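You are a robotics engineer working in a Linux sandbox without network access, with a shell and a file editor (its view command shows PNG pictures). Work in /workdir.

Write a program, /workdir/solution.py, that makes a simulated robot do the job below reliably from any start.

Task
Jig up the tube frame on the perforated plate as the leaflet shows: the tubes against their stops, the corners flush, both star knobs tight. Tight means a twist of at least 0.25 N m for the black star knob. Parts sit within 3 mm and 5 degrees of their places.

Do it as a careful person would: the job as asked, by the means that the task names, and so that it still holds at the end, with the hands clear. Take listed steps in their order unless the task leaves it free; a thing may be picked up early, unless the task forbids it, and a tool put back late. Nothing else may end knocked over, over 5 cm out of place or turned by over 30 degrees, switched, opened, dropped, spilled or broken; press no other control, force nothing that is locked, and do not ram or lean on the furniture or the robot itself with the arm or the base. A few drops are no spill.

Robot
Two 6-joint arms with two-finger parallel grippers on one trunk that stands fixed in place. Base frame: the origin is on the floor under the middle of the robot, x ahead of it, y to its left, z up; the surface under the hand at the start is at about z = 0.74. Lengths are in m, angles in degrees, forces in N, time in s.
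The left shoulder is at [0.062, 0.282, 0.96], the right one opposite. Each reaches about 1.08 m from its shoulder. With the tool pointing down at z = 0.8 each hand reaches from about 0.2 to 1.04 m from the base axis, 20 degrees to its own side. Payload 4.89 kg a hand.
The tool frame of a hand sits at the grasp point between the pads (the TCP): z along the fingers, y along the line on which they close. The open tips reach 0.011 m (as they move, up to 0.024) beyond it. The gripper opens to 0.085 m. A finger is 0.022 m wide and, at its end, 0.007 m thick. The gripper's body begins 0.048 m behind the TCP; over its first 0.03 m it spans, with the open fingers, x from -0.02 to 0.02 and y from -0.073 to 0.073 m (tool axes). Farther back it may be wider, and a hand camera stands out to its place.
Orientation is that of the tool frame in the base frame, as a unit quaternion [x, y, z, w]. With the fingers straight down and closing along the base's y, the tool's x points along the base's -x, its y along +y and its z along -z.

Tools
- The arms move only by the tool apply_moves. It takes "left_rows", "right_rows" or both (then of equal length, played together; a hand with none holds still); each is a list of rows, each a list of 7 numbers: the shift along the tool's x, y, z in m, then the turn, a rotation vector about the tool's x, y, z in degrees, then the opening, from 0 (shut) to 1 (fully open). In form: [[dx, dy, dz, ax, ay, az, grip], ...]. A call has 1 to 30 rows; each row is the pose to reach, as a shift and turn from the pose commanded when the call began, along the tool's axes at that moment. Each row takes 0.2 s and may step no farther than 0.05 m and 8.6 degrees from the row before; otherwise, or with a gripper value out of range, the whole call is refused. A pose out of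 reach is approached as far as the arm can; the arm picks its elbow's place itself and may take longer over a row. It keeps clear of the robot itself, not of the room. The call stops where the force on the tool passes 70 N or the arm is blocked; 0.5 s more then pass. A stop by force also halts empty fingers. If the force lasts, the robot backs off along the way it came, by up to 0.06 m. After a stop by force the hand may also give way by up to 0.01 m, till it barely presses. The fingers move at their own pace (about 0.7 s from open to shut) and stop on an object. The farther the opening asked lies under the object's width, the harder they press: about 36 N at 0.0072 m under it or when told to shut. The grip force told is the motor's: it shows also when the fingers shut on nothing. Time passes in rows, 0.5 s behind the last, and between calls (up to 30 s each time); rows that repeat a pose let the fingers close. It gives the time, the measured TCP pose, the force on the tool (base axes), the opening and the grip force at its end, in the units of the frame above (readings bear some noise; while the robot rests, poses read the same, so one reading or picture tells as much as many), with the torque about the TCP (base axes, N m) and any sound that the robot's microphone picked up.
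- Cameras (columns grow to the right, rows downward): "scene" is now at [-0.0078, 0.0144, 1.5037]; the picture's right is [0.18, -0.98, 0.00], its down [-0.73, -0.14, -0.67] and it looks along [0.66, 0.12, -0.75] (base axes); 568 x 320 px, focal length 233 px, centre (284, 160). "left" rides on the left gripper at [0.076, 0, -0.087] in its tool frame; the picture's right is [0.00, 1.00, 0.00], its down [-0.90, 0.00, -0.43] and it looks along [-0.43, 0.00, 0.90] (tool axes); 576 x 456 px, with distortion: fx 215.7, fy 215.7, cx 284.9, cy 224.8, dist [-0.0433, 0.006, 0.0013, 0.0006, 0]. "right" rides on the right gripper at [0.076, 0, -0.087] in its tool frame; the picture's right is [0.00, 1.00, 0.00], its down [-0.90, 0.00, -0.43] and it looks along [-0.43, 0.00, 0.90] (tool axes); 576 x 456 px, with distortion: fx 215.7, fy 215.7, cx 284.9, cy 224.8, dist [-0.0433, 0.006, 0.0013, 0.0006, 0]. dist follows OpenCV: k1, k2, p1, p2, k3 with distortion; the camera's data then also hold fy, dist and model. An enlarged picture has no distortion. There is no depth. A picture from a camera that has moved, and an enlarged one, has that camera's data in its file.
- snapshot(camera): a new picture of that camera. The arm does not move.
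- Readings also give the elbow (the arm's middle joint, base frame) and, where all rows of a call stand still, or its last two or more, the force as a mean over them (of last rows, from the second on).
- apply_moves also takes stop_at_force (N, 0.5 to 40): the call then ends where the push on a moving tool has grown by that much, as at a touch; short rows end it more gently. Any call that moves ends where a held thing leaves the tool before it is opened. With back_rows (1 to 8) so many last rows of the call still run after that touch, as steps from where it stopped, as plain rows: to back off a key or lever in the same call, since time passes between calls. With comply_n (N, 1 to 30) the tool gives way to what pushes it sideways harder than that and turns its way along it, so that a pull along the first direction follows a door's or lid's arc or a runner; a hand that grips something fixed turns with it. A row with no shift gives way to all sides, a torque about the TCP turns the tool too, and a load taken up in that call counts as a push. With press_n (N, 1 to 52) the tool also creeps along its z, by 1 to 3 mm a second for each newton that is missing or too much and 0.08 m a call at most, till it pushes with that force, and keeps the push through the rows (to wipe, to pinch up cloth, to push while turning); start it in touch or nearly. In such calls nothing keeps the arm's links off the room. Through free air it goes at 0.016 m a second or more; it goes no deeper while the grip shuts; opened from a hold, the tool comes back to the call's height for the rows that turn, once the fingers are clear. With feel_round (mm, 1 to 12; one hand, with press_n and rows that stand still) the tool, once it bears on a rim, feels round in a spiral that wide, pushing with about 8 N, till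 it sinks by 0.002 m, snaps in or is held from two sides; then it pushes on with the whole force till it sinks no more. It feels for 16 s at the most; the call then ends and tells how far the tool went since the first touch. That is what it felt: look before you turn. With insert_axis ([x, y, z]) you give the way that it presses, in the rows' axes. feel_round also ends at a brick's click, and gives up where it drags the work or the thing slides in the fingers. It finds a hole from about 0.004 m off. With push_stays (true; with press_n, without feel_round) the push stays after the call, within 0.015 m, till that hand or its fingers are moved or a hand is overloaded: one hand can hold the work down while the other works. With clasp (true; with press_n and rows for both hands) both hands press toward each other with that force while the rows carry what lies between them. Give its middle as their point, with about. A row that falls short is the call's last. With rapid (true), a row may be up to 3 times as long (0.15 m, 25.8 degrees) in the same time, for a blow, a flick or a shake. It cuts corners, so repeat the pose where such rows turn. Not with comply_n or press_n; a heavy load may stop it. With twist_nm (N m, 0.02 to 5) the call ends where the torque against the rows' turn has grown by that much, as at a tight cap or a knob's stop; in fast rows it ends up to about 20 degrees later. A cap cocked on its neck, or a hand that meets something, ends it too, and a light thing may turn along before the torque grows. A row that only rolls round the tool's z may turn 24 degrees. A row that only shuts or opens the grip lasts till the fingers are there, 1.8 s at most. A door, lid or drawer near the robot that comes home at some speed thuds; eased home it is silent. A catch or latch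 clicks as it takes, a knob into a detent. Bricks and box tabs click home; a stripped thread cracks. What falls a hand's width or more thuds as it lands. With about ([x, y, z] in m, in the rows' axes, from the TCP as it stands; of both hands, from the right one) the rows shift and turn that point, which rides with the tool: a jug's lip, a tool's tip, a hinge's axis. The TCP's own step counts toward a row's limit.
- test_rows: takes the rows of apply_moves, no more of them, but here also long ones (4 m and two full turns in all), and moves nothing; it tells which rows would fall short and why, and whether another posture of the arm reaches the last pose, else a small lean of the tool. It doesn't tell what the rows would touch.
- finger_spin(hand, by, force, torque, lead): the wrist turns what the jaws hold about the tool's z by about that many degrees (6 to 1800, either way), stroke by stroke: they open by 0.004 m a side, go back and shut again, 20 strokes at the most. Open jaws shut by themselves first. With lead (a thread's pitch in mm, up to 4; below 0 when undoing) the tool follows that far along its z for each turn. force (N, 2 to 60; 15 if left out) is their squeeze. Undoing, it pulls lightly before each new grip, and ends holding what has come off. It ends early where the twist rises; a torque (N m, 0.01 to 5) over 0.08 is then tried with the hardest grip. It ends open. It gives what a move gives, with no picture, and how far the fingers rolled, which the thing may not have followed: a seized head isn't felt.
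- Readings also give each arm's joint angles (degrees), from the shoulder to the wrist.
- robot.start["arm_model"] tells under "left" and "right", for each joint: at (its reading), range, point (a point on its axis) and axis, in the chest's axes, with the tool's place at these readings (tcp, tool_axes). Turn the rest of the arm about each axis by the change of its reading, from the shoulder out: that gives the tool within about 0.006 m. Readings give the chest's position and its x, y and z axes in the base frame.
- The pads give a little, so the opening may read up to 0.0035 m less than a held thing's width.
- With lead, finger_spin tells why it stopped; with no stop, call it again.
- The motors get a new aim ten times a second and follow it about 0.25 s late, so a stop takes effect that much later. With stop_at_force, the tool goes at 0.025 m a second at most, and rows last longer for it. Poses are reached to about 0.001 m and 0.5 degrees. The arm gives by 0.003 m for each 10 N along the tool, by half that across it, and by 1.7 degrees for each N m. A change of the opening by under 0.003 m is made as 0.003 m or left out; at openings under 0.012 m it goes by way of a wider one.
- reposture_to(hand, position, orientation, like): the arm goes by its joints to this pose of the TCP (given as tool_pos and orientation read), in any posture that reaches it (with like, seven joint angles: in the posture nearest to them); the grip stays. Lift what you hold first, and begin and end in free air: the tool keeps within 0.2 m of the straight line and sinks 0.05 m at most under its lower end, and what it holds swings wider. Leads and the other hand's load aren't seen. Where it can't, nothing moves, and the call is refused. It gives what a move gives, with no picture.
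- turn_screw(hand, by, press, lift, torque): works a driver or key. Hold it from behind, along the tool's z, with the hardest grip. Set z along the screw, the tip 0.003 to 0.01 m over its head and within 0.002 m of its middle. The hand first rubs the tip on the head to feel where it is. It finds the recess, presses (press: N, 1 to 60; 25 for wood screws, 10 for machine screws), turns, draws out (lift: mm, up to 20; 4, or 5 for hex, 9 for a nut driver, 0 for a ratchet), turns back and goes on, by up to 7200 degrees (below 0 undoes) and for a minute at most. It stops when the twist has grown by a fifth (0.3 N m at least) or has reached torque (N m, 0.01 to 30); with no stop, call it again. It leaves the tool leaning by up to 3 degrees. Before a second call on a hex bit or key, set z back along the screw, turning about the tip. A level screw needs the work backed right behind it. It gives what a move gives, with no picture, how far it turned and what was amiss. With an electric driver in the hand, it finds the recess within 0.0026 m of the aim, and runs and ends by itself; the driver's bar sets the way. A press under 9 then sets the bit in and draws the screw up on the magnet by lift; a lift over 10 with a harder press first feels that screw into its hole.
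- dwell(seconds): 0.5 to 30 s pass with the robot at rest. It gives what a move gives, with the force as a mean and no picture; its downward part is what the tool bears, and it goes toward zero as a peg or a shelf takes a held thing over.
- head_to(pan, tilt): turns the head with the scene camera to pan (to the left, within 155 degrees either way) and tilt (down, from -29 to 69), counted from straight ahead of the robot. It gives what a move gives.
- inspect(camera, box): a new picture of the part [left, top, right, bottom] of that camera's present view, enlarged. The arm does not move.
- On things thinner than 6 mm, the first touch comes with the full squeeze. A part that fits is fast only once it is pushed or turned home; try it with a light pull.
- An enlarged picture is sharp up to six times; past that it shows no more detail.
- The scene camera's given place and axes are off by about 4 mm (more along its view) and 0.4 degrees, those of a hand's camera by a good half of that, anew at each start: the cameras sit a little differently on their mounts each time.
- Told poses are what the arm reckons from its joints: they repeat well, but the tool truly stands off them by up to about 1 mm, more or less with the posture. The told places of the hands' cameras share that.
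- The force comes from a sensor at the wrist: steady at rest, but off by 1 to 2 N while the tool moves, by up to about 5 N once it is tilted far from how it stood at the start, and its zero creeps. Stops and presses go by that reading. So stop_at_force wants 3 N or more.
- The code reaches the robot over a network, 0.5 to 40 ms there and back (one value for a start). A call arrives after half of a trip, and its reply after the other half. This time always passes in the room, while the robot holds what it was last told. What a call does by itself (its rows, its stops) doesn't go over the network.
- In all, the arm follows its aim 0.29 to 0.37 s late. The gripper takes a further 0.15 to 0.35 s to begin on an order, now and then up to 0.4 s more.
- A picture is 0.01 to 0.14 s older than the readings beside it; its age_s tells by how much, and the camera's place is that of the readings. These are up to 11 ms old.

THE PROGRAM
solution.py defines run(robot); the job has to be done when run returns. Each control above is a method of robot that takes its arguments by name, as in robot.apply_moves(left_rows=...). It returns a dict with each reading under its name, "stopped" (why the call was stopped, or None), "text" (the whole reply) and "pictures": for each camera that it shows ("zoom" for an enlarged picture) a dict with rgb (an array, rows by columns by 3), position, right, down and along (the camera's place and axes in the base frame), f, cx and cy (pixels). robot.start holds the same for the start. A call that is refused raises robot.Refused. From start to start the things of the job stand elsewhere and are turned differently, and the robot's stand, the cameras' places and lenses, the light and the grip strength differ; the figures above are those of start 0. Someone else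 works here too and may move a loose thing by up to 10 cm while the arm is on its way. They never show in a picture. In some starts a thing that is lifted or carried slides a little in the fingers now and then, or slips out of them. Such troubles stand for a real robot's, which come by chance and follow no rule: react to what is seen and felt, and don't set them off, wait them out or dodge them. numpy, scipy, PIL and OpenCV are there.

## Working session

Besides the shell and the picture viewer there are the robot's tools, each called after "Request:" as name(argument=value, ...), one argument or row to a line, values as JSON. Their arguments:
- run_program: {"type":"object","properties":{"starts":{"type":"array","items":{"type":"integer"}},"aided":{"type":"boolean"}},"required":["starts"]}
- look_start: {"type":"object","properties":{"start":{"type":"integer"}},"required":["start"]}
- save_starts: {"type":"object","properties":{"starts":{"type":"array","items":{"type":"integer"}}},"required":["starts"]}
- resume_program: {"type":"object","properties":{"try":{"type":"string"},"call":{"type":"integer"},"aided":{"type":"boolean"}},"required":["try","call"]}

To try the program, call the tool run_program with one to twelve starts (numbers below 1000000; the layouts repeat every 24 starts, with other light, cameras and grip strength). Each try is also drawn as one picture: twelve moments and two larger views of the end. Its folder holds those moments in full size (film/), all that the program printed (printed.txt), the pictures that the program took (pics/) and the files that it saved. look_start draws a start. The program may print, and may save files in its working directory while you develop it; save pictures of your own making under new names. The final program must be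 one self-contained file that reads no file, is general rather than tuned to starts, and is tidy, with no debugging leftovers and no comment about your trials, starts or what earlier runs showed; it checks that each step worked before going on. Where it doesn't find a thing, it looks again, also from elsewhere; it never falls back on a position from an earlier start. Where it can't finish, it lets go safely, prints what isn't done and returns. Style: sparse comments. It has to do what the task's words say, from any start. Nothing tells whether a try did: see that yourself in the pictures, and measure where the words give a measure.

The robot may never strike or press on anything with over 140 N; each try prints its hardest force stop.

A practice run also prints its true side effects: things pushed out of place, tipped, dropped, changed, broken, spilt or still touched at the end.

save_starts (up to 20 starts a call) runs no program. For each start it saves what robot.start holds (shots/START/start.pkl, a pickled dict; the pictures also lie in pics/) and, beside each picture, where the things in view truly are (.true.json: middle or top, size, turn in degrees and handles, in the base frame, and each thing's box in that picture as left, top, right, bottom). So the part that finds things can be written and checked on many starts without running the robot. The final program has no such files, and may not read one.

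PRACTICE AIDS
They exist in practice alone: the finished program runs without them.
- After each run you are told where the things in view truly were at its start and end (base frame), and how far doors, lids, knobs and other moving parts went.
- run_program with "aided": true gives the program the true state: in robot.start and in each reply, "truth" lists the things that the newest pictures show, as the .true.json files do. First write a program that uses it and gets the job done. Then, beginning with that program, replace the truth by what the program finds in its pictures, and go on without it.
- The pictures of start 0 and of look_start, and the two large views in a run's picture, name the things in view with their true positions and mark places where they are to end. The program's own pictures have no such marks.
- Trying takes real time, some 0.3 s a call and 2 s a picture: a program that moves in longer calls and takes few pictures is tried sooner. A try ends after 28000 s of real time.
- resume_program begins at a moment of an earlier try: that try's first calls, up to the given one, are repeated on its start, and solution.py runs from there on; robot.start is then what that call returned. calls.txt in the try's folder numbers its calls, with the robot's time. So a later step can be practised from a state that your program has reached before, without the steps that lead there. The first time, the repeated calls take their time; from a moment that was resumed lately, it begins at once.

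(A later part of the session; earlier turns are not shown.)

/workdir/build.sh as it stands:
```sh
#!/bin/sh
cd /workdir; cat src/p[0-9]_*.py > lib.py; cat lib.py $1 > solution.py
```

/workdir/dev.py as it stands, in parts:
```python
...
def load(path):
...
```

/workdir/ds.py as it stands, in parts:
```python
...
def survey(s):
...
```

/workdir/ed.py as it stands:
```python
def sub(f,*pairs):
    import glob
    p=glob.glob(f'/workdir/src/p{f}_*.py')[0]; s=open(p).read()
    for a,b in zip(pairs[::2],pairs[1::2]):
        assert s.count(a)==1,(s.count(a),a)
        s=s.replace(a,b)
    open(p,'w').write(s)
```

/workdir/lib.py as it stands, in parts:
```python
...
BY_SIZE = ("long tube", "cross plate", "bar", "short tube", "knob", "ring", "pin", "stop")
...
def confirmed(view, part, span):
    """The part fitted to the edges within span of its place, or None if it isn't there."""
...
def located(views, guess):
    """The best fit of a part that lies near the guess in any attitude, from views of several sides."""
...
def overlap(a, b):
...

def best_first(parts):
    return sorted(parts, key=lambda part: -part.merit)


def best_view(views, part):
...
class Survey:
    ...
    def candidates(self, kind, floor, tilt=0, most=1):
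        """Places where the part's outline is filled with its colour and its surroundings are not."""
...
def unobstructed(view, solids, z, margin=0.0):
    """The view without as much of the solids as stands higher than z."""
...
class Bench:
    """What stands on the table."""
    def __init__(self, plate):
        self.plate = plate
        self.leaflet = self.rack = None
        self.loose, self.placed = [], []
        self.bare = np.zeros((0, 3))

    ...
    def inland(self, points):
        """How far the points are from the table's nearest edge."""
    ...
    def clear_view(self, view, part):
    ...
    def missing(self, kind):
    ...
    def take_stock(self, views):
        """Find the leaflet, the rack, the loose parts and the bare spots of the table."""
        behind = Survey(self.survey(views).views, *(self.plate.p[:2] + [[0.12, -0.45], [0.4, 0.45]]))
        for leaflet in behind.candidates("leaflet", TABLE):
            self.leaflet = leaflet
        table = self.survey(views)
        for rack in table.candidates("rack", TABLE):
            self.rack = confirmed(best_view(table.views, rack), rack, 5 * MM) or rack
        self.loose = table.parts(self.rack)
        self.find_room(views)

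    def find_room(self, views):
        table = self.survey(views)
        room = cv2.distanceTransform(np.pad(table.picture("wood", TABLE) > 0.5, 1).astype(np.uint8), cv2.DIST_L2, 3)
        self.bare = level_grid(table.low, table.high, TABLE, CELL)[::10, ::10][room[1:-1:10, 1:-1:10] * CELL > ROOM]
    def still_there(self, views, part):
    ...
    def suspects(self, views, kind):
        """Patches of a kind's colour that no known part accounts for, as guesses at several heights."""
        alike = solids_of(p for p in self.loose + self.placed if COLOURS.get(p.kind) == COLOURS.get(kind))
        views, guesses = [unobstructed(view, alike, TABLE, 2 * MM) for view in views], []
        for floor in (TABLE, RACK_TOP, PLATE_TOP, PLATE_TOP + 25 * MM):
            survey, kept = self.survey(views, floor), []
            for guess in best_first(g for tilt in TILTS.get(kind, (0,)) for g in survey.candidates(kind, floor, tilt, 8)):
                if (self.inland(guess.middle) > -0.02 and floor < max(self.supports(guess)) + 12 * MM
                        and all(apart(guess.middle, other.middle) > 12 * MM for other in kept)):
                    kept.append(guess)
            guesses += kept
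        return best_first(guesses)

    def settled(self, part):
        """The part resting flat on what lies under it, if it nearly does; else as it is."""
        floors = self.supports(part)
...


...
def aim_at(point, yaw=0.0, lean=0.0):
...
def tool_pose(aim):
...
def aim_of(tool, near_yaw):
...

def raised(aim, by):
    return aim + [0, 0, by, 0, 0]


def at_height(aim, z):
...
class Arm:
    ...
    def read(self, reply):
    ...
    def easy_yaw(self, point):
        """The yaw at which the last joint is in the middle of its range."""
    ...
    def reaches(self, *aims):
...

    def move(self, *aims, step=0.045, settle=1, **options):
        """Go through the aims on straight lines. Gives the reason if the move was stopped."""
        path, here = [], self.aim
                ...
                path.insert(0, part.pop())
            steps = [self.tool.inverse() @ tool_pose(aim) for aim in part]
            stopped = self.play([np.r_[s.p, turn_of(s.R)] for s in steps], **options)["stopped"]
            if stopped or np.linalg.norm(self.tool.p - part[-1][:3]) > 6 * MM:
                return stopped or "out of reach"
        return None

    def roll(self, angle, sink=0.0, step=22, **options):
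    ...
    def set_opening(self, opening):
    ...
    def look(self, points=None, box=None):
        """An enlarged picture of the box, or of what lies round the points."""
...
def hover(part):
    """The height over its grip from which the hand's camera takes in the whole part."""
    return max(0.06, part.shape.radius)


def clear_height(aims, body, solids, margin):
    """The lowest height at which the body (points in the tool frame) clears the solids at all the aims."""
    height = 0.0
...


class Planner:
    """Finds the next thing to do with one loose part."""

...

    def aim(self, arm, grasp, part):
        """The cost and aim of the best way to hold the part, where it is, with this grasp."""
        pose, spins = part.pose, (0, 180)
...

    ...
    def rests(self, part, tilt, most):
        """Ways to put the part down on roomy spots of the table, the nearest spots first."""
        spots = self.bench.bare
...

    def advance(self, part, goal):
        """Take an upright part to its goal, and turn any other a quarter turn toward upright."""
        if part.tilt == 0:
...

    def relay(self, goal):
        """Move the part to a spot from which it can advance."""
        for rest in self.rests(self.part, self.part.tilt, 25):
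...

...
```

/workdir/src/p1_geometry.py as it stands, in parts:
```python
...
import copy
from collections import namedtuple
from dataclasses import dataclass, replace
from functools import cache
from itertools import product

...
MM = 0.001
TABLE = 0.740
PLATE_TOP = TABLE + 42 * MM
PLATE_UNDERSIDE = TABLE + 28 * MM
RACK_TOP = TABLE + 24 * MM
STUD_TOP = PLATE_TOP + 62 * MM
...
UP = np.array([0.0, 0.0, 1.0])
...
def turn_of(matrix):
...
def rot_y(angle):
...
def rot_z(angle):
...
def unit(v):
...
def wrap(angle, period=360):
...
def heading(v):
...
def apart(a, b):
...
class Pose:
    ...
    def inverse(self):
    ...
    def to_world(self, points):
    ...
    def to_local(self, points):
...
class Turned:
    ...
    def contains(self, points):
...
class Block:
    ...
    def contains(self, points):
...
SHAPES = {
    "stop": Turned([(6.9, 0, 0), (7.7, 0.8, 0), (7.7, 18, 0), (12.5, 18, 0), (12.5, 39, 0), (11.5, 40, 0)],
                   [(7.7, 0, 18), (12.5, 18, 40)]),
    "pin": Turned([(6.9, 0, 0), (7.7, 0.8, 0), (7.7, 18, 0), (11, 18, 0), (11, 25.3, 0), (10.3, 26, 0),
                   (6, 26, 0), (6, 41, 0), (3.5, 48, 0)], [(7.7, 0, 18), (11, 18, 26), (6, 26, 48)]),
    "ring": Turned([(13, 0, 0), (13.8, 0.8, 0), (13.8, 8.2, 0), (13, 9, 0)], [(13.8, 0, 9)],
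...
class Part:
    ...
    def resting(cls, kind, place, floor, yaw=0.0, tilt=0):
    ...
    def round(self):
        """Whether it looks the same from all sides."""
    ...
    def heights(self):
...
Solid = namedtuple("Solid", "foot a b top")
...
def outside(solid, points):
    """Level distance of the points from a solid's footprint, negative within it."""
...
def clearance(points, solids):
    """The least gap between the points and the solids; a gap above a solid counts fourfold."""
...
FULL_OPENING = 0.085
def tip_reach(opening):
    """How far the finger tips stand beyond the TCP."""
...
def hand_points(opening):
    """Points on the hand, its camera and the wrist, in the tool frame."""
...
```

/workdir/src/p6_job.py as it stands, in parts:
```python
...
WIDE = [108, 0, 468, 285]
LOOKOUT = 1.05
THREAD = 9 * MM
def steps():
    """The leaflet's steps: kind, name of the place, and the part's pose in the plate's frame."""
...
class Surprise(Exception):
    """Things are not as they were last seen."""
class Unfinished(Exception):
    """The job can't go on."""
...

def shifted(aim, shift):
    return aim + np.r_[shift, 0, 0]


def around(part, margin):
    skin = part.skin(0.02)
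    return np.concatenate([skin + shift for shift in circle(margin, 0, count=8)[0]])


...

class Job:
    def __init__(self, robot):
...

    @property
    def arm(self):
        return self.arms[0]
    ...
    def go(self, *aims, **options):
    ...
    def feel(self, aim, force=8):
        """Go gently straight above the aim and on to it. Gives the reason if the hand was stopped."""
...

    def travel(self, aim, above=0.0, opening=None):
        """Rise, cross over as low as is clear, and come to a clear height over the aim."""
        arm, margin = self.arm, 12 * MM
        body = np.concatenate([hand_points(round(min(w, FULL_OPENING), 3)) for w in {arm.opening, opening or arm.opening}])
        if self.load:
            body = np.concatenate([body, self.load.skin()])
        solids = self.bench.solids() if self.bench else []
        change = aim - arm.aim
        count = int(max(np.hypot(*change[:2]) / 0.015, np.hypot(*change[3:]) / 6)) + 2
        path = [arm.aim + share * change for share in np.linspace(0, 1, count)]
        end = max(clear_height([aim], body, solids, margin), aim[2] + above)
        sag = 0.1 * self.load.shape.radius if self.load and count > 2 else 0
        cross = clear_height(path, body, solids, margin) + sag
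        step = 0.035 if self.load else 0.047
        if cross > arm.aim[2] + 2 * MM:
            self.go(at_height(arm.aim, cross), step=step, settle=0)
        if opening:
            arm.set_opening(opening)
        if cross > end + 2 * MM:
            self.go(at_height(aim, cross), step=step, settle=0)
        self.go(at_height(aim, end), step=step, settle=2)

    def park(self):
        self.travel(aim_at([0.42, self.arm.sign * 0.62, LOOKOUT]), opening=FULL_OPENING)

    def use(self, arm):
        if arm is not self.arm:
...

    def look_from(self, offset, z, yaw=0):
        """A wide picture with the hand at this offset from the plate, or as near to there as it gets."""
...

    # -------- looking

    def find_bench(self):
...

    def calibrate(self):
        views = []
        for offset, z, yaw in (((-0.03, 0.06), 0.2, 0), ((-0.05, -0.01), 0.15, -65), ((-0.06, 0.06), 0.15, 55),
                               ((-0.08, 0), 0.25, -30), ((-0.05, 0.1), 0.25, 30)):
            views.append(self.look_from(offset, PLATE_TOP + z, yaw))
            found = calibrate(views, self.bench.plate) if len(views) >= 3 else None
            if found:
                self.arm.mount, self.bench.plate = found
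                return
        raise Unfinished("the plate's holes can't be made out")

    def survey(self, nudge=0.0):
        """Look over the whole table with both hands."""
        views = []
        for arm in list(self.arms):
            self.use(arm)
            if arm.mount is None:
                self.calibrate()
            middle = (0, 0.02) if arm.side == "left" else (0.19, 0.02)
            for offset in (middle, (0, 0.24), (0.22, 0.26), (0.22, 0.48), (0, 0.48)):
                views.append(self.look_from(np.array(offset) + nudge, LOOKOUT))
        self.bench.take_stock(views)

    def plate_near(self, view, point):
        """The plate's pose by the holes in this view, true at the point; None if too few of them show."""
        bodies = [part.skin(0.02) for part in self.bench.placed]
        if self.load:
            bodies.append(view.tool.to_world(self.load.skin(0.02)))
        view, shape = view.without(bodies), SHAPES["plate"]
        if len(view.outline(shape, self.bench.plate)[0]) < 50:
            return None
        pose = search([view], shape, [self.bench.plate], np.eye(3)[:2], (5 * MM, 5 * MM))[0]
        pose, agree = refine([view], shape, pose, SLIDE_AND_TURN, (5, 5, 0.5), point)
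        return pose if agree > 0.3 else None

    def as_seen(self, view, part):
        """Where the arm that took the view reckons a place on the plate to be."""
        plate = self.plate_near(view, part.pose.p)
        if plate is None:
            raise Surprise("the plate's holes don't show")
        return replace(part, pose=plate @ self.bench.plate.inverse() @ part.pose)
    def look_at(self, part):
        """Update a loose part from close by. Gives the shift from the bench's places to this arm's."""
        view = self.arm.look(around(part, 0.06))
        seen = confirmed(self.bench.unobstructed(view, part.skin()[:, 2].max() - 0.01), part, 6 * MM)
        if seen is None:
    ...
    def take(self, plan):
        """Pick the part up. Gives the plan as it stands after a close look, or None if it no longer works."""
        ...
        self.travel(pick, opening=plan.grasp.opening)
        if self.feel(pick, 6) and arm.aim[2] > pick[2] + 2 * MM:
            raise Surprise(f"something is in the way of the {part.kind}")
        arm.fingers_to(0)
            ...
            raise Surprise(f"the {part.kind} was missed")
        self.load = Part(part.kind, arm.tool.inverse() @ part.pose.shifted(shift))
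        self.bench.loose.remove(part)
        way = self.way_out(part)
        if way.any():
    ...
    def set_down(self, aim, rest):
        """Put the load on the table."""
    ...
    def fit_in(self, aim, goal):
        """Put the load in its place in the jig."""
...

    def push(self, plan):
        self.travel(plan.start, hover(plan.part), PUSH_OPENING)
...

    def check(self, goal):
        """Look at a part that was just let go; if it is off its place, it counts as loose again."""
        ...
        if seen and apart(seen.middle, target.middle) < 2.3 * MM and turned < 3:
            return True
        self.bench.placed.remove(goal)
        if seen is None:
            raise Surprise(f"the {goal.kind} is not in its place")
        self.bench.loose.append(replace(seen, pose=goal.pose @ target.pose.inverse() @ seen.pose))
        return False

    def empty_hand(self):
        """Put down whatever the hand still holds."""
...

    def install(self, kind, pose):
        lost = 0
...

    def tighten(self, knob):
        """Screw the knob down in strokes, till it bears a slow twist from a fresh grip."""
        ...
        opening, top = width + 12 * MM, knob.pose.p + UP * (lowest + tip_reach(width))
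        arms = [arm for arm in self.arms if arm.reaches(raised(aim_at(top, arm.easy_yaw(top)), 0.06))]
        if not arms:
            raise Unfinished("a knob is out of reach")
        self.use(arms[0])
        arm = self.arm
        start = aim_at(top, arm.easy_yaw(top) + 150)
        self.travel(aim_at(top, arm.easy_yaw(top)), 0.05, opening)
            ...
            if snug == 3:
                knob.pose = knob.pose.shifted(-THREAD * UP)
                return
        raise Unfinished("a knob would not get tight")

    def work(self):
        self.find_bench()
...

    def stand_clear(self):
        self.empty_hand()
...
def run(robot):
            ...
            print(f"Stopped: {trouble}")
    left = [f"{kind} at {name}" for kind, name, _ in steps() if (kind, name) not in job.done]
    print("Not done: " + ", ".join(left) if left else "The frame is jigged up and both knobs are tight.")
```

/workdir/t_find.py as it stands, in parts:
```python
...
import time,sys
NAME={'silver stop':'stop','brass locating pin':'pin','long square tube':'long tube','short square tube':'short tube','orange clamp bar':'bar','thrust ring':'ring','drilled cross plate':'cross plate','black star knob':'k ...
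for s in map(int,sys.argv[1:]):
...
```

View /workdir/v/a.png

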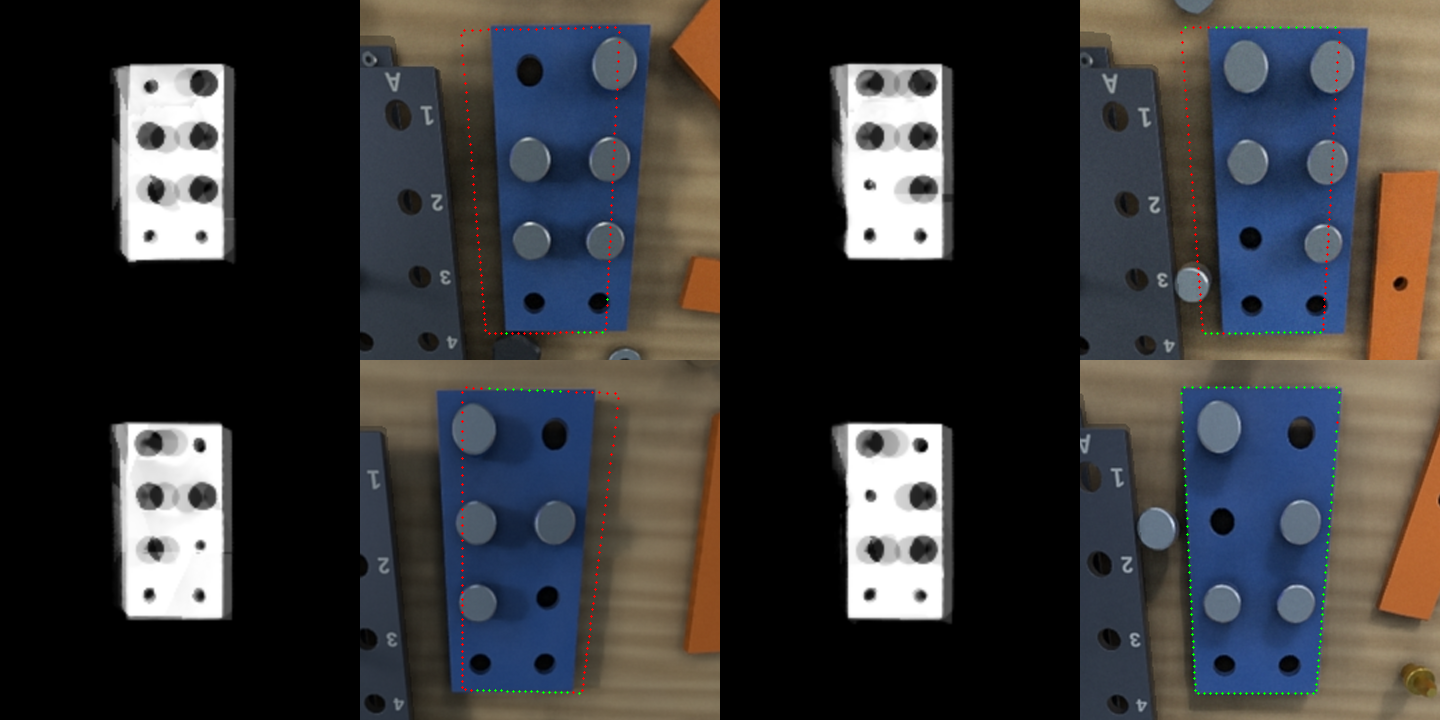

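```bash
cd /workdir && cat > /tmp/e.py <<'E'
from ed import sub
sub(3,"rack, 5 * MM) or rack","rack, 25 * MM) or rack")
E
python3 /tmp/e.py && sh build.sh && cat > /tmp/a.py <<'E'
from ds import *
for s in range(12):
    vs,p=survey(s); B=Bench(p); T=B.survey(vs)
    g=T.candidates("rack",TABLE)[0]; r=confirmed(best_view(T.views,g),g,.025)
    print(s,r and ((r.middle-p.p).round(4),round(r.merit,2),round(r.pose.yaw,1)))
E
python3 /tmp/a.py
```

```text
0 (array([-0.0496,  0.2546, -0.03  ]), 0.93, -0.4)
1 (array([-0.0498,  0.2538, -0.03  ]), 0.71, 0.1)
2 (array([-0.0503,  0.2543, -0.03  ]), 0.71, 0.4)
3 (array([-0.0497,  0.2553, -0.03  ]), 0.9, 0.0)
4 (array([-0.0495,  0.2554, -0.03  ]), 0.89, -0.3)
5 (array([-0.0501,  0.2536, -0.03  ]), 0.57, 0.4)
6 (array([-0.0499,  0.2538, -0.03  ]), 0.88, 0.0)
7 (array([-0.0502,  0.254 , -0.03  ]), 0.57, 0.2)
8 (array([-0.0499,  0.2544, -0.03  ]), 0.82, -0.0)
9 (array([-0.05 ,  0.254, -0.03 ]), 1.0, 0.2)
10 (array([-0.0498,  0.2564, -0.03  ]), 0.55, -0.3)
11 (array([-0.0498,  0.2541, -0.03  ]), 0.75, -0.0)
```

```bash
cd /workdir && cat > src/p5_planner.py <<'E'


# ---------------------------------------------------------------- planning

# Width across the grip, its height on the upright part, and the lowest place for the finger tips (mm).
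GRIPS = {"stop": (25, 31, 23), "pin": (12, 34, 27.5), "ring": (28, 5.5, 1.5), "knob": (44, 20, 13.5),
         "long tube": (25, 15, 7), "short tube": (25, 15, 7), "cross plate": (40, 6, 1.8), "bar": (40, 7, 2.5)}
PAD = 11 * MM
AWKWARD = 9.0


@dataclass(eq=False)
class Grasp:
    held: Pose
    width: float
    opening: float
    cost: float

    @property
    def hand(self):
        return np.concatenate([hand_points(self.opening), hand_points(self.width)[::3]])


@dataclass
class Transfer:
    arm: Arm
    part: Part
    pick: np.ndarray
    cost: float
    grasp: Grasp
    goal: Part
    place: np.ndarray


@dataclass
class Drag:
    arm: Arm
    part: Part
    pick: np.ndarray
    cost: float
    shift: np.ndarray


def grip_sites(kind, tilt):
    """Where a resting part can be pinched: width, height on its axis, lowest tip height, yaw and cost."""
    shape = SHAPES[kind]
    if tilt == 0:
        return [(*np.array(GRIPS[kind]) * MM, 0, 0)]
    sites = [(2 * r, (z0 + z1) / 2, 2 * MM, 0, 2 * (r < shape.radius)) for r, _, z0, z1 in shape.solids]
    if tilt == 90:
        sites.append((shape.height, shape.height / 2, 2 * MM, 90, 2))
        sites += [(*site[:3], site[3] + 180, site[4]) for site in sites]
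    return sites


@cache
def grasps(kind, tilt, slack):
    """Ways to hold a resting part, the best first; slack widens the opening."""
    part, found = Part.resting(kind, (0, 0), 0, tilt=tilt), []
    block = isinstance(part.shape, Block)
    leans = (0, 20, -20, 40, -40, 45, -45, -50) if tilt else (0, 12, -12, 20 if kind == "ring" else 24)
    offsets = [x for x in range(-48, 49, 8) if abs(x) < part.shape.length / MM / 2 - 12] if block else (0, -5, 5, -8, 8)
    for (width, height, lowest, yaw, cost), lean, offset in product(grip_sites(kind, tilt), leans, offsets):
        R = tool_pose(aim_at([0, 0, 0], yaw, lean)).R
        anchor = part.pose.to_world(height * UP) + offset * MM * (part.axis if block else R[:, 0])
        depth = min((anchor[2] - lowest - PAD * abs(R[2, 0])) / -R[2, 2], 9 * MM)
        held = Pose(anchor + (depth - tip_reach(width)) * R[:, 2], R).inverse() @ part.pose
        if depth > 0 and not part.shape.contains(held.to_local(hand_points(width + 2 * MM))).any():
            cost += (0 if tilt else abs(lean) / 10) + (offset / (30 if block else 5)) ** 2
            found += [Grasp(held, width, width + slack + spare * MM, cost + extra) for spare, extra in ((10, 0), (5, 1.5))]
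    return sorted(found, key=lambda grasp: grasp.cost)


def hover(part):
    """The height over its grip from which the hand's camera takes in the whole part."""
    return max(0.06, part.shape.radius)


def clear_height(aims, body, solids, margin):
    """The lowest height at which the body (points in the tool frame) clears the solids at all the aims."""
    height = 0.0
    for aim in aims:
        points = tool_pose(at_height(aim, 0)).to_world(body)
        height = max(height, TABLE + margin - points[:, 2].min())
        for solid in solids:
            low = points[points[:, 2] + height < solid.top + margin]
            low = low[outside(solid, low) < margin]
            if len(low):
                height = solid.top + margin - low[:, 2].min()
    return height


def cheapest(actions, enough=2.0):
    best = None
    for action in filter(None, actions):
        if best is None or action.cost < best.cost:
            best = action
        if best.cost < enough:
            break
    return best


class Planner:
    """Finds the next thing to do with one loose part."""

    def __init__(self, bench, arms, part):
        self.bench, self.arms, self.part = bench, arms, part
        self.solids = bench.solids(but=part)
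        self.aim = cache(self.aim)

    def risk(self, aim, points):
        """The cost of bringing the hand's points there: for tight room and for having missed there before."""
        gap = min(clearance(points, self.solids), 6 * (points[:, 2].min() - TABLE)) / MM
        misses = sum(apart(aim, miss) < 6 * MM and abs(wrap(aim[3] - miss[3], 180)) < 25 for miss in self.bench.misses)
        return max(7 - gap, 0) ** 2 / 8 + AWKWARD * misses if gap > 0.5 else np.inf

    def aim(self, arm, grasp, part):
        """The cost and aim of the best way to hold the part, where it is, with this grasp."""
        pose, spins = part.level, (0, 180)
        if part.round:
            pose, spins = Pose(pose.p, self.bench.plate.R @ rot_y(part.tilt)), np.arange(0, 360, 7.5)
        easy, options = arm.easy_yaw(pose.p), []
        for spin in spins:
            tool = pose @ Pose([0, 0, 0], rot_z(spin)) @ grasp.held.inverse()
            if abs(tool.R[2, 1]) < 0.1 and tool.R[2, 2] < -0.6 and (aim := aim_of(tool, easy))[4] < 46:
                stretch = max(apart(aim, arm.points[0]) - 0.8, 0)
                options.append((((aim[3] - easy) / 130) ** 2 + 4 * stretch, aim))
        best, hand = (np.inf, None), grasp.hand
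        for cost, aim in sorted(options, key=lambda option: option[0]):
            if cost < best[0] and arm.near(aim):
                cost += self.risk(aim, tool_pose(aim).to_world(hand))
                if cost < best[0] and arm.reaches(aim, raised(aim, hover(part) + 0.04)):
                    best = (cost, aim)
        return best

    def transfer(self, part, goal):
        rolled = abs(part.pose.R[2, 1]) * part.shape.height if isinstance(part.shape, Block) else 0
        best = None
        for grasp, (rank, arm) in product(grasps(part.kind, part.tilt, round(rolled, 3)), enumerate(self.arms)):
            cost, limit = grasp.cost + 0.4 * rank, best.cost if best else np.inf
            if cost < limit:
                pick_cost, pick = self.aim(arm, grasp, part)
                if cost + pick_cost < limit:
                    place_cost, place = self.aim(arm, grasp, goal)
                    if cost + pick_cost + place_cost < limit:
                        best = Transfer(arm, part, pick, cost + pick_cost + place_cost, grasp, goal, place)
        return best

    def rests(self, part, tilt, most):
        """Ways to put the part down on roomy spots of the table, the nearest spots first."""
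        spots = self.bench.bare
        room = np.min([outside(solid, spots) for solid in self.solids], 0)
        effort = (np.linalg.norm(spots - part.middle, axis=1) + 2 * np.maximum(spots[:, 0] - 0.75, 0)
                  + 6 * np.maximum(0.13 - self.bench.inland(spots), 0) - 2 * np.minimum(room, 0.1))
        effort[room < part.shape.radius + 0.025] = np.inf
        yaws = range(0, 360, 45) if tilt == 90 else (0, 90) if isinstance(part.shape, Block) else (0,)
        for _ in range(most):
            if np.isfinite(effort).any():
                spot = spots[effort.argmin()]
                effort[np.linalg.norm(spots - spot, axis=1) < 0.09] = np.inf
                yield from (Part.resting(part.kind, spot, TABLE, yaw, tilt) for yaw in yaws)

    def to_table(self, part, tilt):
        return cheapest(self.transfer(part, rest) for rest in self.rests(part, tilt, 5))

    def advance(self, part, goal):
        """Take an upright part to its goal, and turn any other a quarter turn toward upright."""
        return self.to_table(part, part.tilt - 90) if part.tilt else self.transfer(part, goal)

    def relay(self, goal):
        """Move the part to a spot from which it can advance."""
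        for rest in self.rests(self.part, self.part.tilt, 25):
            first = self.transfer(self.part, rest)
            then = first and self.advance(rest, goal)
            if then and then.cost < AWKWARD:
                return replace(first, cost=first.cost + then.cost + 3)
        return None

    def drag(self, goal):
        """Slide a low part over the table, the shut fingers pressing on its top, to where it can advance."""
        part, skin = self.part, self.part.skin()
        low, top = part.heights()
        if low > TABLE + 3 * MM or top > PLATE_UNDERSIDE:
            return None
        others = [solid for solid in self.solids if solid.foot.p[2] < top]
        least = min(clearance(skin, others), 0) - 0.5 * MM
        crown = skin[skin[:, 2] > top - 0.5 * MM].mean(0) + UP * tip_reach(0)
        for distance, angle in product((0.025, 0.05, 0.08, 0.12), (90, -90, 0, 180, 45, -45, 135, -135)):
            way = rot_z(part.bearing + angle)[:, 0]
            rest, shifts = part.shifted(way * distance), np.outer(np.linspace(4 * MM, distance, 12), way)
            if self.bench.inland(rest.middle) < 0.04 or clearance(np.concatenate(skin + shifts[:, None]), others) < least:
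                continue
            drags = []
            for arm, lead, yaw in product(self.arms, (0, 8, 16), (0, 90)):
                easy = arm.easy_yaw(crown)
                pick = aim_at(crown + lead * MM * way, easy + wrap(heading(way) + yaw - easy, 180))
                hand = tool_pose(pick).to_world(hand_points(0.0))
                cost = lead / 4 + self.risk(pick, np.concatenate([hand, *(hand + shifts[1::2, None])]))
                if np.isfinite(cost) and arm.reaches(pick, shifted(pick, shifts[-1]), raised(pick, hover(part))):
                    drags.append(Drag(arm, part, pick, cost, shifts[-1]))
            first = cheapest(drags, 0)
            then = first and (self.advance(rest, goal) or self.to_table(rest, rest.tilt))
            if then and then.cost < AWKWARD - 2:
                return replace(first, cost=first.cost / 2 + then.cost + 3)
        return None

    def make_room(self, goal):
        """Move away the loose part that is most in the way."""
        alone = copy.copy(self.bench)
        alone.loose, others = [self.part], [part for part in self.bench.loose if part is not self.part]
        planner = Planner(alone, self.arms, self.part)
        then = planner.advance(self.part, goal) or planner.relay(goal)
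        if then and others:
            hand = tool_pose(then.pick).to_world(then.grasp.hand)
            other = min(others, key=lambda part: clearance(hand, part.solids()))
            planner = Planner(self.bench, self.arms, other)
            planner.solids.append(Solid(Pose(self.part.middle), self.part.shape.radius + 0.06, None, TABLE - 0.01))
            if clearance(hand, other.solids()) < 5 * MM and (first := planner.to_table(other, other.tilt)):
                return replace(first, cost=first.cost + then.cost + 4)
        return None


def next_action(bench, arms, goal):
    """The next transfer or drag toward the goal, or None. Parts that lie on other things are taken down first."""
    for part in sorted(filter(perched, bench.loose), key=lambda part: -part.middle[2]):
        planner = Planner(bench, arms, part)
        if action := cheapest(planner.to_table(part, tilt) for tilt in sorted({max(part.tilt - 90, 0), part.tilt})):
            return action
    parts = sorted((p for p in bench.loose if p.kind == goal.kind), key=lambda p: (p.tilt, apart(p.middle, goal.middle)))
    planners = [Planner(bench, arms, part) for part in parts]
    best = cheapest(planner.advance(planner.part, goal) for planner in planners)
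    for detour, planner in product((Planner.relay, Planner.drag, Planner.make_room), planners):
        if best is None or best.cost > AWKWARD:
            best = cheapest([best, detour(planner, goal)])
    return best
E
cat > /tmp/e.py <<'E'
from ed import sub
sub(3,'''        self.loose, self.placed = [], []
''','''        self.loose, self.placed, self.misses = [], [], []
''','''        for floor in (TABLE, RACK_TOP, PLATE_TOP, PLATE_TOP + 25 * MM):''','''        for floor in np.arange(TABLE, STUD_TOP, 22 * MM):''',
'''def best_first(parts):''','''def perched(part):
    """Whether the part stands out higher than it would on the table or in the rack."""
    return part.heights()[1] > Part.resting(part.kind, (0, 0), TABLE, tilt=part.tilt).heights()[1] + 8 * MM


def best_first(parts):''')
sub(4,'''def raised(aim, by):
    return aim + [0, 0, by, 0, 0]
''','''def shifted(aim, shift):
    return aim + np.r_[shift, 0, 0]


def raised(aim, by):
    return shifted(aim, UP * by)
''','''            if stopped or np.linalg.norm(self.tool.p - part[-1][:3]) > 6 * MM:
                return stopped or "out of reach"
        return None
''','''            short = np.linalg.norm(self.tool.p - part[-1][:3])
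            if not stopped and 6 * MM < short < 15 * MM:
                stopped = self.play([self.row_to(part[-1])] * 2, **options)["stopped"]
            if stopped or np.linalg.norm(self.tool.p - part[-1][:3]) > 6 * MM:
                return stopped or "the hand fell short"
        return None
''','''            steps = [self.tool.inverse() @ tool_pose(aim) for aim in part]
            stopped = self.play([np.r_[s.p, turn_of(s.R)] for s in steps], **options)["stopped"]
''','''            stopped = self.play([self.row_to(aim) for aim in part], **options)["stopped"]
''','''    def move(self,''','''    def row_to(self, aim):
        step = self.tool.inverse() @ tool_pose(aim)
        return np.r_[step.p, turn_of(step.R)]

    def move(self,''')
s=open('src/p6_job.py').read()
def cut(a,b,new):
    global s
    i=s.index(a); j=s.index(b,i); s=s[:i]+new+s[j:]
cut('def shifted','def around','')
cut('class Job:','    @property\n    def arm','''def between(aims):
    """Closely spaced aims on the straight lines through these."""
    path = []
    for a, b in zip(aims, aims[1:]):
        count = int(max(apart(a, b) / 0.015, apart(a[3:], b[3:]) / 6)) + 2
        path += [a + share * (b - a) for share in np.linspace(0, 1, count)]
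    return path


class Job:
    def __init__(self, robot):
        self.robot = robot
        self.arms = [Arm(robot, side) for side in ("right", "left")]
        self.bench = None
        self.grasp = self.load = None
        self.goals, self.doubtful, self.tight = [], [], []

''')
cut('    def travel','    def park','''    def travel(self, aim, above=0.0, opening=None):
        """Rise, cross over as low as is clear, and come to a clear height over the aim."""
        arm, margin = self.arm, 12 * MM
        openings = {arm.opening, arm.opening if opening is None else opening}
        body = np.concatenate([hand_points(round(min(w, FULL_OPENING), 3)) for w in openings])
        if self.load:
            body = np.concatenate([body, self.load.skin()])
        solids = self.bench.solids() if self.bench else []
        end = max(clear_height([aim], body, solids, margin), aim[2] + above)
        # A leaning hand that swings round far out may leave the arm's reach, so it can go by way of no lean.
        ways = ([aim], [np.r_[arm.aim[:4], 0], np.r_[aim[:4], 0], aim])
        way = min(ways, key=lambda aims: np.mean([not arm.reaches(at_height(a, end + 0.03))
                                                  for a in between([arm.aim, *aims])[::3]]))
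        path = between([arm.aim, *way])
        sag = 0.1 * self.load.shape.radius if self.load and len(path) > 2 else 0
        cross = clear_height(path, body, solids, margin) + sag
        step = 0.035 if self.load else 0.047
        if cross > arm.aim[2] + 2 * MM:
            self.go(at_height(arm.aim, cross), step=step, settle=0)
        if opening is not None:
            arm.set_opening(opening)
        if cross > end + 2 * MM or len(way) > 1:
            self.go(*(at_height(a, cross) for a in way), step=step, settle=0)
        self.go(at_height(aim, end), step=step, settle=2)

''')
cut('    def look_from','    # -------- looking','''    def look_from(self, point, yaw=0, at=None):
        """A picture, wide or of these points, with the hand at the point or as near to there as it gets."""
        arm = self.arm
        aim = aim_at([max(point[0], 0.38), arm.sign * max(arm.sign * point[1], -0.25), point[2]], yaw)
        for _ in range(20):
            if not arm.reaches(aim):
                aim[:2] -= 0.012 * unit(aim[:2] - arm.points[0][:2])
                aim[4] += 1.5
        self.travel(aim, opening=FULL_OPENING)
        return arm.look(box=WIDE) if at is None else arm.look(at)

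''')
cut('    def calibrate','    def plate_near','''    def calibrate(self):
        views, sign = [], self.arm.sign
        for x, y, z, yaw in ((-0.03, 0.06, 0.2, 0), (-0.05, -0.01, 0.15, -65), (-0.06, 0.06, 0.15, 55),
                             (-0.08, 0, 0.25, -30), (-0.05, 0.1, 0.25, 30)):
            views.append(self.look_from(self.bench.plate.p + [x, sign * y, z], sign * yaw))
            found = calibrate(views, self.bench.plate) if len(views) >= 3 else None
            if found:
                self.arm.mount, self.bench.plate = found
                return
        raise Unfinished("the plate's holes can't be made out")

    def look_round(self, nudge=0.0):
        """Pictures of the whole table, from both hands."""
        views = []
        for arm in list(self.arms):
            self.use(arm)
            if arm.mount is None:
                self.calibrate()
            middle = (0, 0.02) if arm.side == "left" else (0.19, 0.02)
            for x, y in np.array([middle, (0, 0.24), (0.22, 0.26), (0.22, 0.48), (0, 0.48)]) + nudge:
                views.append(self.look_from([*(self.bench.plate.p[:2] + [x, arm.sign * y]), LOOKOUT]))
        return views

    def study(self, guesses):
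        """Look at a spot from four sides. Gives the stray part that lies there, or None."""
        spot = guesses[0].middle
        self.use(self.arms[int(self.arm.sign * spot[1] < -0.1)])
        points = np.concatenate([around(guess, 0.08) for guess in guesses])
        views = [self.look_from([spot[0] + x, spot[1] + y, LOOKOUT - 0.08], at=points)
                 for x, y in ((0.03, 0.12), (0.1, 0), (0.03, -0.12), (-0.06, 0))]
        return self.bench.stray(views, guesses)

    def look_again(self, nudge):
        """Keep the loose parts that are still where they were, and search for the others."""
        bench = self.bench
        self.empty_hand()
        self.arm.move(at_height(self.arm.aim, max(self.arm.aim[2], LOOKOUT - 0.1)))
        views = self.look_round(nudge)
        bench.loose = [part for part in bench.loose if bench.still_there(views, part)]
        self.search(views)
        self.doubtful = [part for part in bench.placed if isinstance(part.shape, Block)]

    def search(self, views):
        bench = self.bench
        for kind in BY_SIZE:
            guesses = bench.suspects(views, kind) if bench.missing(kind) else []
            for _ in range(4 + bench.missing(kind)):
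                if guesses and bench.missing(kind):
                    near = [guess for guess in guesses if apart(guess.middle, guesses[0].middle) < 0.04]
                    guesses = [guess for guess in guesses if guess not in near]
                    bench.loose += filter(None, [self.study(near)])

''')
s=s.replace("self.bench.unobstructed(view, part.skin()[:, 2].max() - 0.01)","self.bench.clear_view(view, part)")
s=s.replace('''        self.load = Part(part.kind, arm.tool.inverse() @ part.pose.shifted(shift))
''','''        pose = part.level if isinstance(part.shape, Block) else part.pose
        self.load = Part(part.kind, arm.tool.inverse() @ pose.shifted(shift))
''')
s=s.replace('''        if self.feel(pick, 6) and arm.aim[2] > pick[2] + 2 * MM:
''','''        self.bench.misses.append(plan.pick)
        if self.feel(pick, 6) and arm.aim[2] > pick[2] + 2 * MM:
''').replace('''        self.bench.loose.remove(part)
        way''','''        self.bench.misses.pop()
        self.bench.loose.remove(part)
        way''')
cut('    def push','    def check','''    def drag(self, plan):
        arm, part = self.arm, plan.part
        self.travel(plan.pick, hover(part), 0.04)
        before = part.middle
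        pick = shifted(plan.pick, self.look_at(part) + part.middle - before)
        self.travel(pick, opening=0.0)
        self.bench.misses.append(plan.pick)
        self.feel(raised(pick, -4 * MM), 5)
        if abs(arm.aim[2] - pick[2]) > 3 * MM:
            raise Surprise(f"the {part.kind} was missed")
        count = int(np.linalg.norm(plan.shift) / (5 * MM)) + 1
        shares = np.clip(np.arange(-2, count + 2) / count, 0, 1)
        arm.play(np.outer(shares, np.r_[arm.tool.R.T @ plan.shift, 0, 0, 0]), press_n=10)
        part.pose = part.pose.shifted(arm.aim[:3] * [1, 1, 0] - pick[:3] * [1, 1, 0])

''')
cut('    def install','    def tighten','''    def step_toward(self, goal):
        """Do one thing toward getting a part to its goal."""
        plan = next_action(self.bench, self.arms, goal)
        if plan is None:
            raise Surprise(f"no {goal.kind} is within reach")
        self.use(plan.arm)
        try:
            if isinstance(plan, Drag):
                return self.drag(plan)
            taken = self.take(plan)
        except Surprise:
            self.bench.loose = [part for part in self.bench.loose if part is not plan.part]
            raise
        if taken and taken.goal is goal:
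            self.fit_in(taken.place, goal)
            self.check(goal)
        elif taken:
            self.set_down(taken.place, taken.goal)

''')
cut('    def work','    def stand_clear','''    def done(self, goal):
        return goal in (self.tight if goal.kind == "knob" else self.bench.placed)

    def proceed(self, goal):
        bench = self.bench
        if self.doubtful and not any(map(perched, bench.loose)):
            part = self.doubtful.pop(0)
            if part in bench.placed and not bench.covered(part):
                self.use(self.nearest_arm(part))
                self.check(part)
        elif goal in bench.placed:
            self.tighten(goal)
        else:
            self.step_toward(goal)

    def work(self):
        self.find_bench()
        views = self.look_round()
        self.bench.take_stock(views)
        self.search(views)
        self.goals = [Part(kind, self.bench.plate @ pose) for kind, _, pose in steps()]
        tries, surprises = Counter(), 0
        while goal := next((goal for goal in self.goals if not self.done(goal)), None):
            tries[goal] += 1
            if tries[goal] > 30 or surprises > 4:
                raise Unfinished(f"a {goal.kind} could not be put in place")
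            try:
                if surprises:
                    self.look_again(nudge=0.025 * (0, -1, 1, -2)[surprises - 1])
                self.proceed(goal)
                surprises = 0
            except Surprise as surprise:
                print(f"{surprise}; looking again")
                surprises += 1

''')
s=s.replace('''    left = [f"{kind} at {name}" for kind, name, _ in steps() if (kind, name) not in job.done]
''','''    left = [f"{kind} at {name}" for (kind, name, _), goal in zip_longest(steps(), job.goals) if not (goal and job.done(goal))]
''')
s=s.replace('''        arms = [arm for arm in self.arms if arm.reaches(raised(aim_at(top, arm.easy_yaw(top)), 0.06))]
        if not arms:
            raise Unfinished("a knob is out of reach")
        self.use(arms[0])
        arm = self.arm
''','''        arm = self.use_for(top)
''').replace('''                knob.pose = knob.pose.shifted(-THREAD * UP)
''','''                self.tight.append(knob)
''').replace('''                self.use(self.nearest_arm(part))
''','''                arm = self.use_for(part.middle)
                self.travel(aim_at(part.middle, arm.easy_yaw(part.middle)), hover(part))
''').replace('''    def look_from(''','''    def use_for(self, point):
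        """Work with an arm that reaches over the point, the present one if it does."""
        self.use(min(self.arms, key=lambda arm: not arm.reaches(aim_at(point + 0.1 * UP, arm.easy_yaw(point)))))
        return self.arm

    def look_from(''').replace('''            return True
        self.bench.placed.remove(goal)''','''            return
        self.bench.placed.remove(goal)''').replace('''seen.pose))
        return False
''','''seen.pose))
''')
open('src/p6_job.py','w').write(s)
sub(1,'from collections import namedtuple','from collections import Counter, namedtuple','from itertools import product','from itertools import product, zip_longest')
sub(3,'''        self.loose = table.parts(self.rack)
        self.find_room(views)

    def find_room(self, views):
        table = self.survey(views)
''','''        self.loose = table.parts(self.rack)
''','''    def settled(self, part):''','''    def stray(self, views, guesses):
        """The part that the views show near the guesses, unless it is a poor fit or a known part."""
        fits = [located([self.clear_view(view, guess) for view in views], guess) for guess in guesses]
        for part in best_first(fits):
            known = [other for other in self.loose + self.placed if other.shape.contains(other.pose.to_local(part.middle))]
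            if part.merit > 0.4 and not known:
                return self.settled(part)
        return None

    def covered(self, part):
        return any(other.heights()[0] > part.heights()[1] - MM and overlap(other, part) for other in self.placed)

    def settled(self, part):''')
E
python3 /tmp/e.py && sh build.sh && cat > t_plan.py <<'E'
from ds import *
import time,sys
class R: pass
def arms_of(s):
    r=R();r.start=pickle.load(open(f'shots/{s}/start.pkl','rb')); return [Arm(r,'left'),Arm(r,'right')]
def play(B,arms,goal,row):
    for k in range(7):
        t=time.time();a=next_action(B,arms,goal);t=time.time()-t
        if a is None: row.append(f'{goal.kind}:NONE({t:.0f}s)');return False
        if arms[0] is not a.arm: arms.reverse()
        B.loose.remove(a.part)
        if isinstance(a,Drag): row.append(f'DRAG {goal.kind} {a.shift[:2].round(2)} c{a.cost:.1f} {t:.0f}s;');B.loose.append(a.part.shifted(a.shift));continue
        if a.cost>3.5 or a.goal is not goal or t>4: row.append(f'{a.part.kind}{a.part.tilt or ""}{"" if a.goal is goal else " VIA"} {a.arm.side[0]} c{a.cost:.1f} g{a.grasp.cost:.1f} {a.pick[3:].round()}>{a.place[3:].round()} {t:.0f}s;')
        if a.goal is goal: B.placed.append(goal);return True
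        B.loose.append(a.goal)
    row.append('LOOP'); return False
if __name__=="__main__":
  for s in map(int,sys.argv[1:]):
    arms=arms_of(s); B=pickle.load(open(f'v/bench{s}.pkl','rb'));row=[];T=time.time()
    for kind,_,pose in steps(): play(B,arms,Part(kind,B.plate@pose),row)
    print(s,f'{time.time()-T:.0f}s',*row)
E
(python3 t_find.py 0 1 2 3 4 5 > /dev/null; python3 t_plan.py 0 1 2 3 4 5 > /tmp/o1 ) & (python3 t_find.py 6 7 8 9 10 11 >/dev/null; python3 t_plan.py 6 7 8 9 10 11 > /tmp/o2); wait; cat /tmp/o1 /tmp/o2 | cut -c1-600
```

```text
0 2s
1 31s stop r c0.8 g0.0 [38.  0.]>[38.  0.] 7s; stop l c2.0 g1.2 [-7. 12.]>[-15.  12.] 7s; stop r c5.4 g3.8 [90. 12.]>[ 8. 12.] 6s; pin l c3.6 g2.4 [-7. 24.]>[-22.  24.] 2s; pin r c4.6 g1.2 [ 0. 12.]>[15. 12.] 1s;
2 5s long tube r c4.6 g3.3 [8. 0.]>[91.  0.] 1s; bar l c5.5 g4.1 [9. 0.]>[1. 0.] 0s;
3 4s
4 6s stop90 VIA l c4.5 g0.0 [-178.   -0.]>[0. 0.] 3s; stop90 VIA l c0.0 g0.0 [  0. -45.]>[14. 45.] 0s; long tube r c6.6 g5.3 [-11. -12.]>[ 89. -12.] 1s;
5 8s long tube l c7.3 g5.0 [ 1. 24.]>[-89.  24.] 2s; DRAG long tube [-0.   -0.02] c4.7 1s;
6 4s long tube l c7.3 g4.1 [8. 0.]>[-90.   0.] 1s;
7 3s long tube r c4.0 g3.8 [10. 12.]>[90. 12.] 1s;
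8 8s stop90 VIA l c0.1 g0.0 [27. 45.]>[ 23. -45.] 0s; long tube r c4.2 g3.0 [-1. 24.]>[90. 24.] 2s;
9 12s long tube r c5.7 g4.1 [9. 0.]>[90.  0.] 1s;
10 5s stop90 VIA l c4.6 g0.0 [ 1. -0.]>[180.   0.] 1s; stop90 VIA l c0.0 g0.0 [ -0. -45.]>[15. 45.] 0s;
11 3s long tube r c6.8 g5.3 [ 8. 12.]>[90. 12.] 1s;
```

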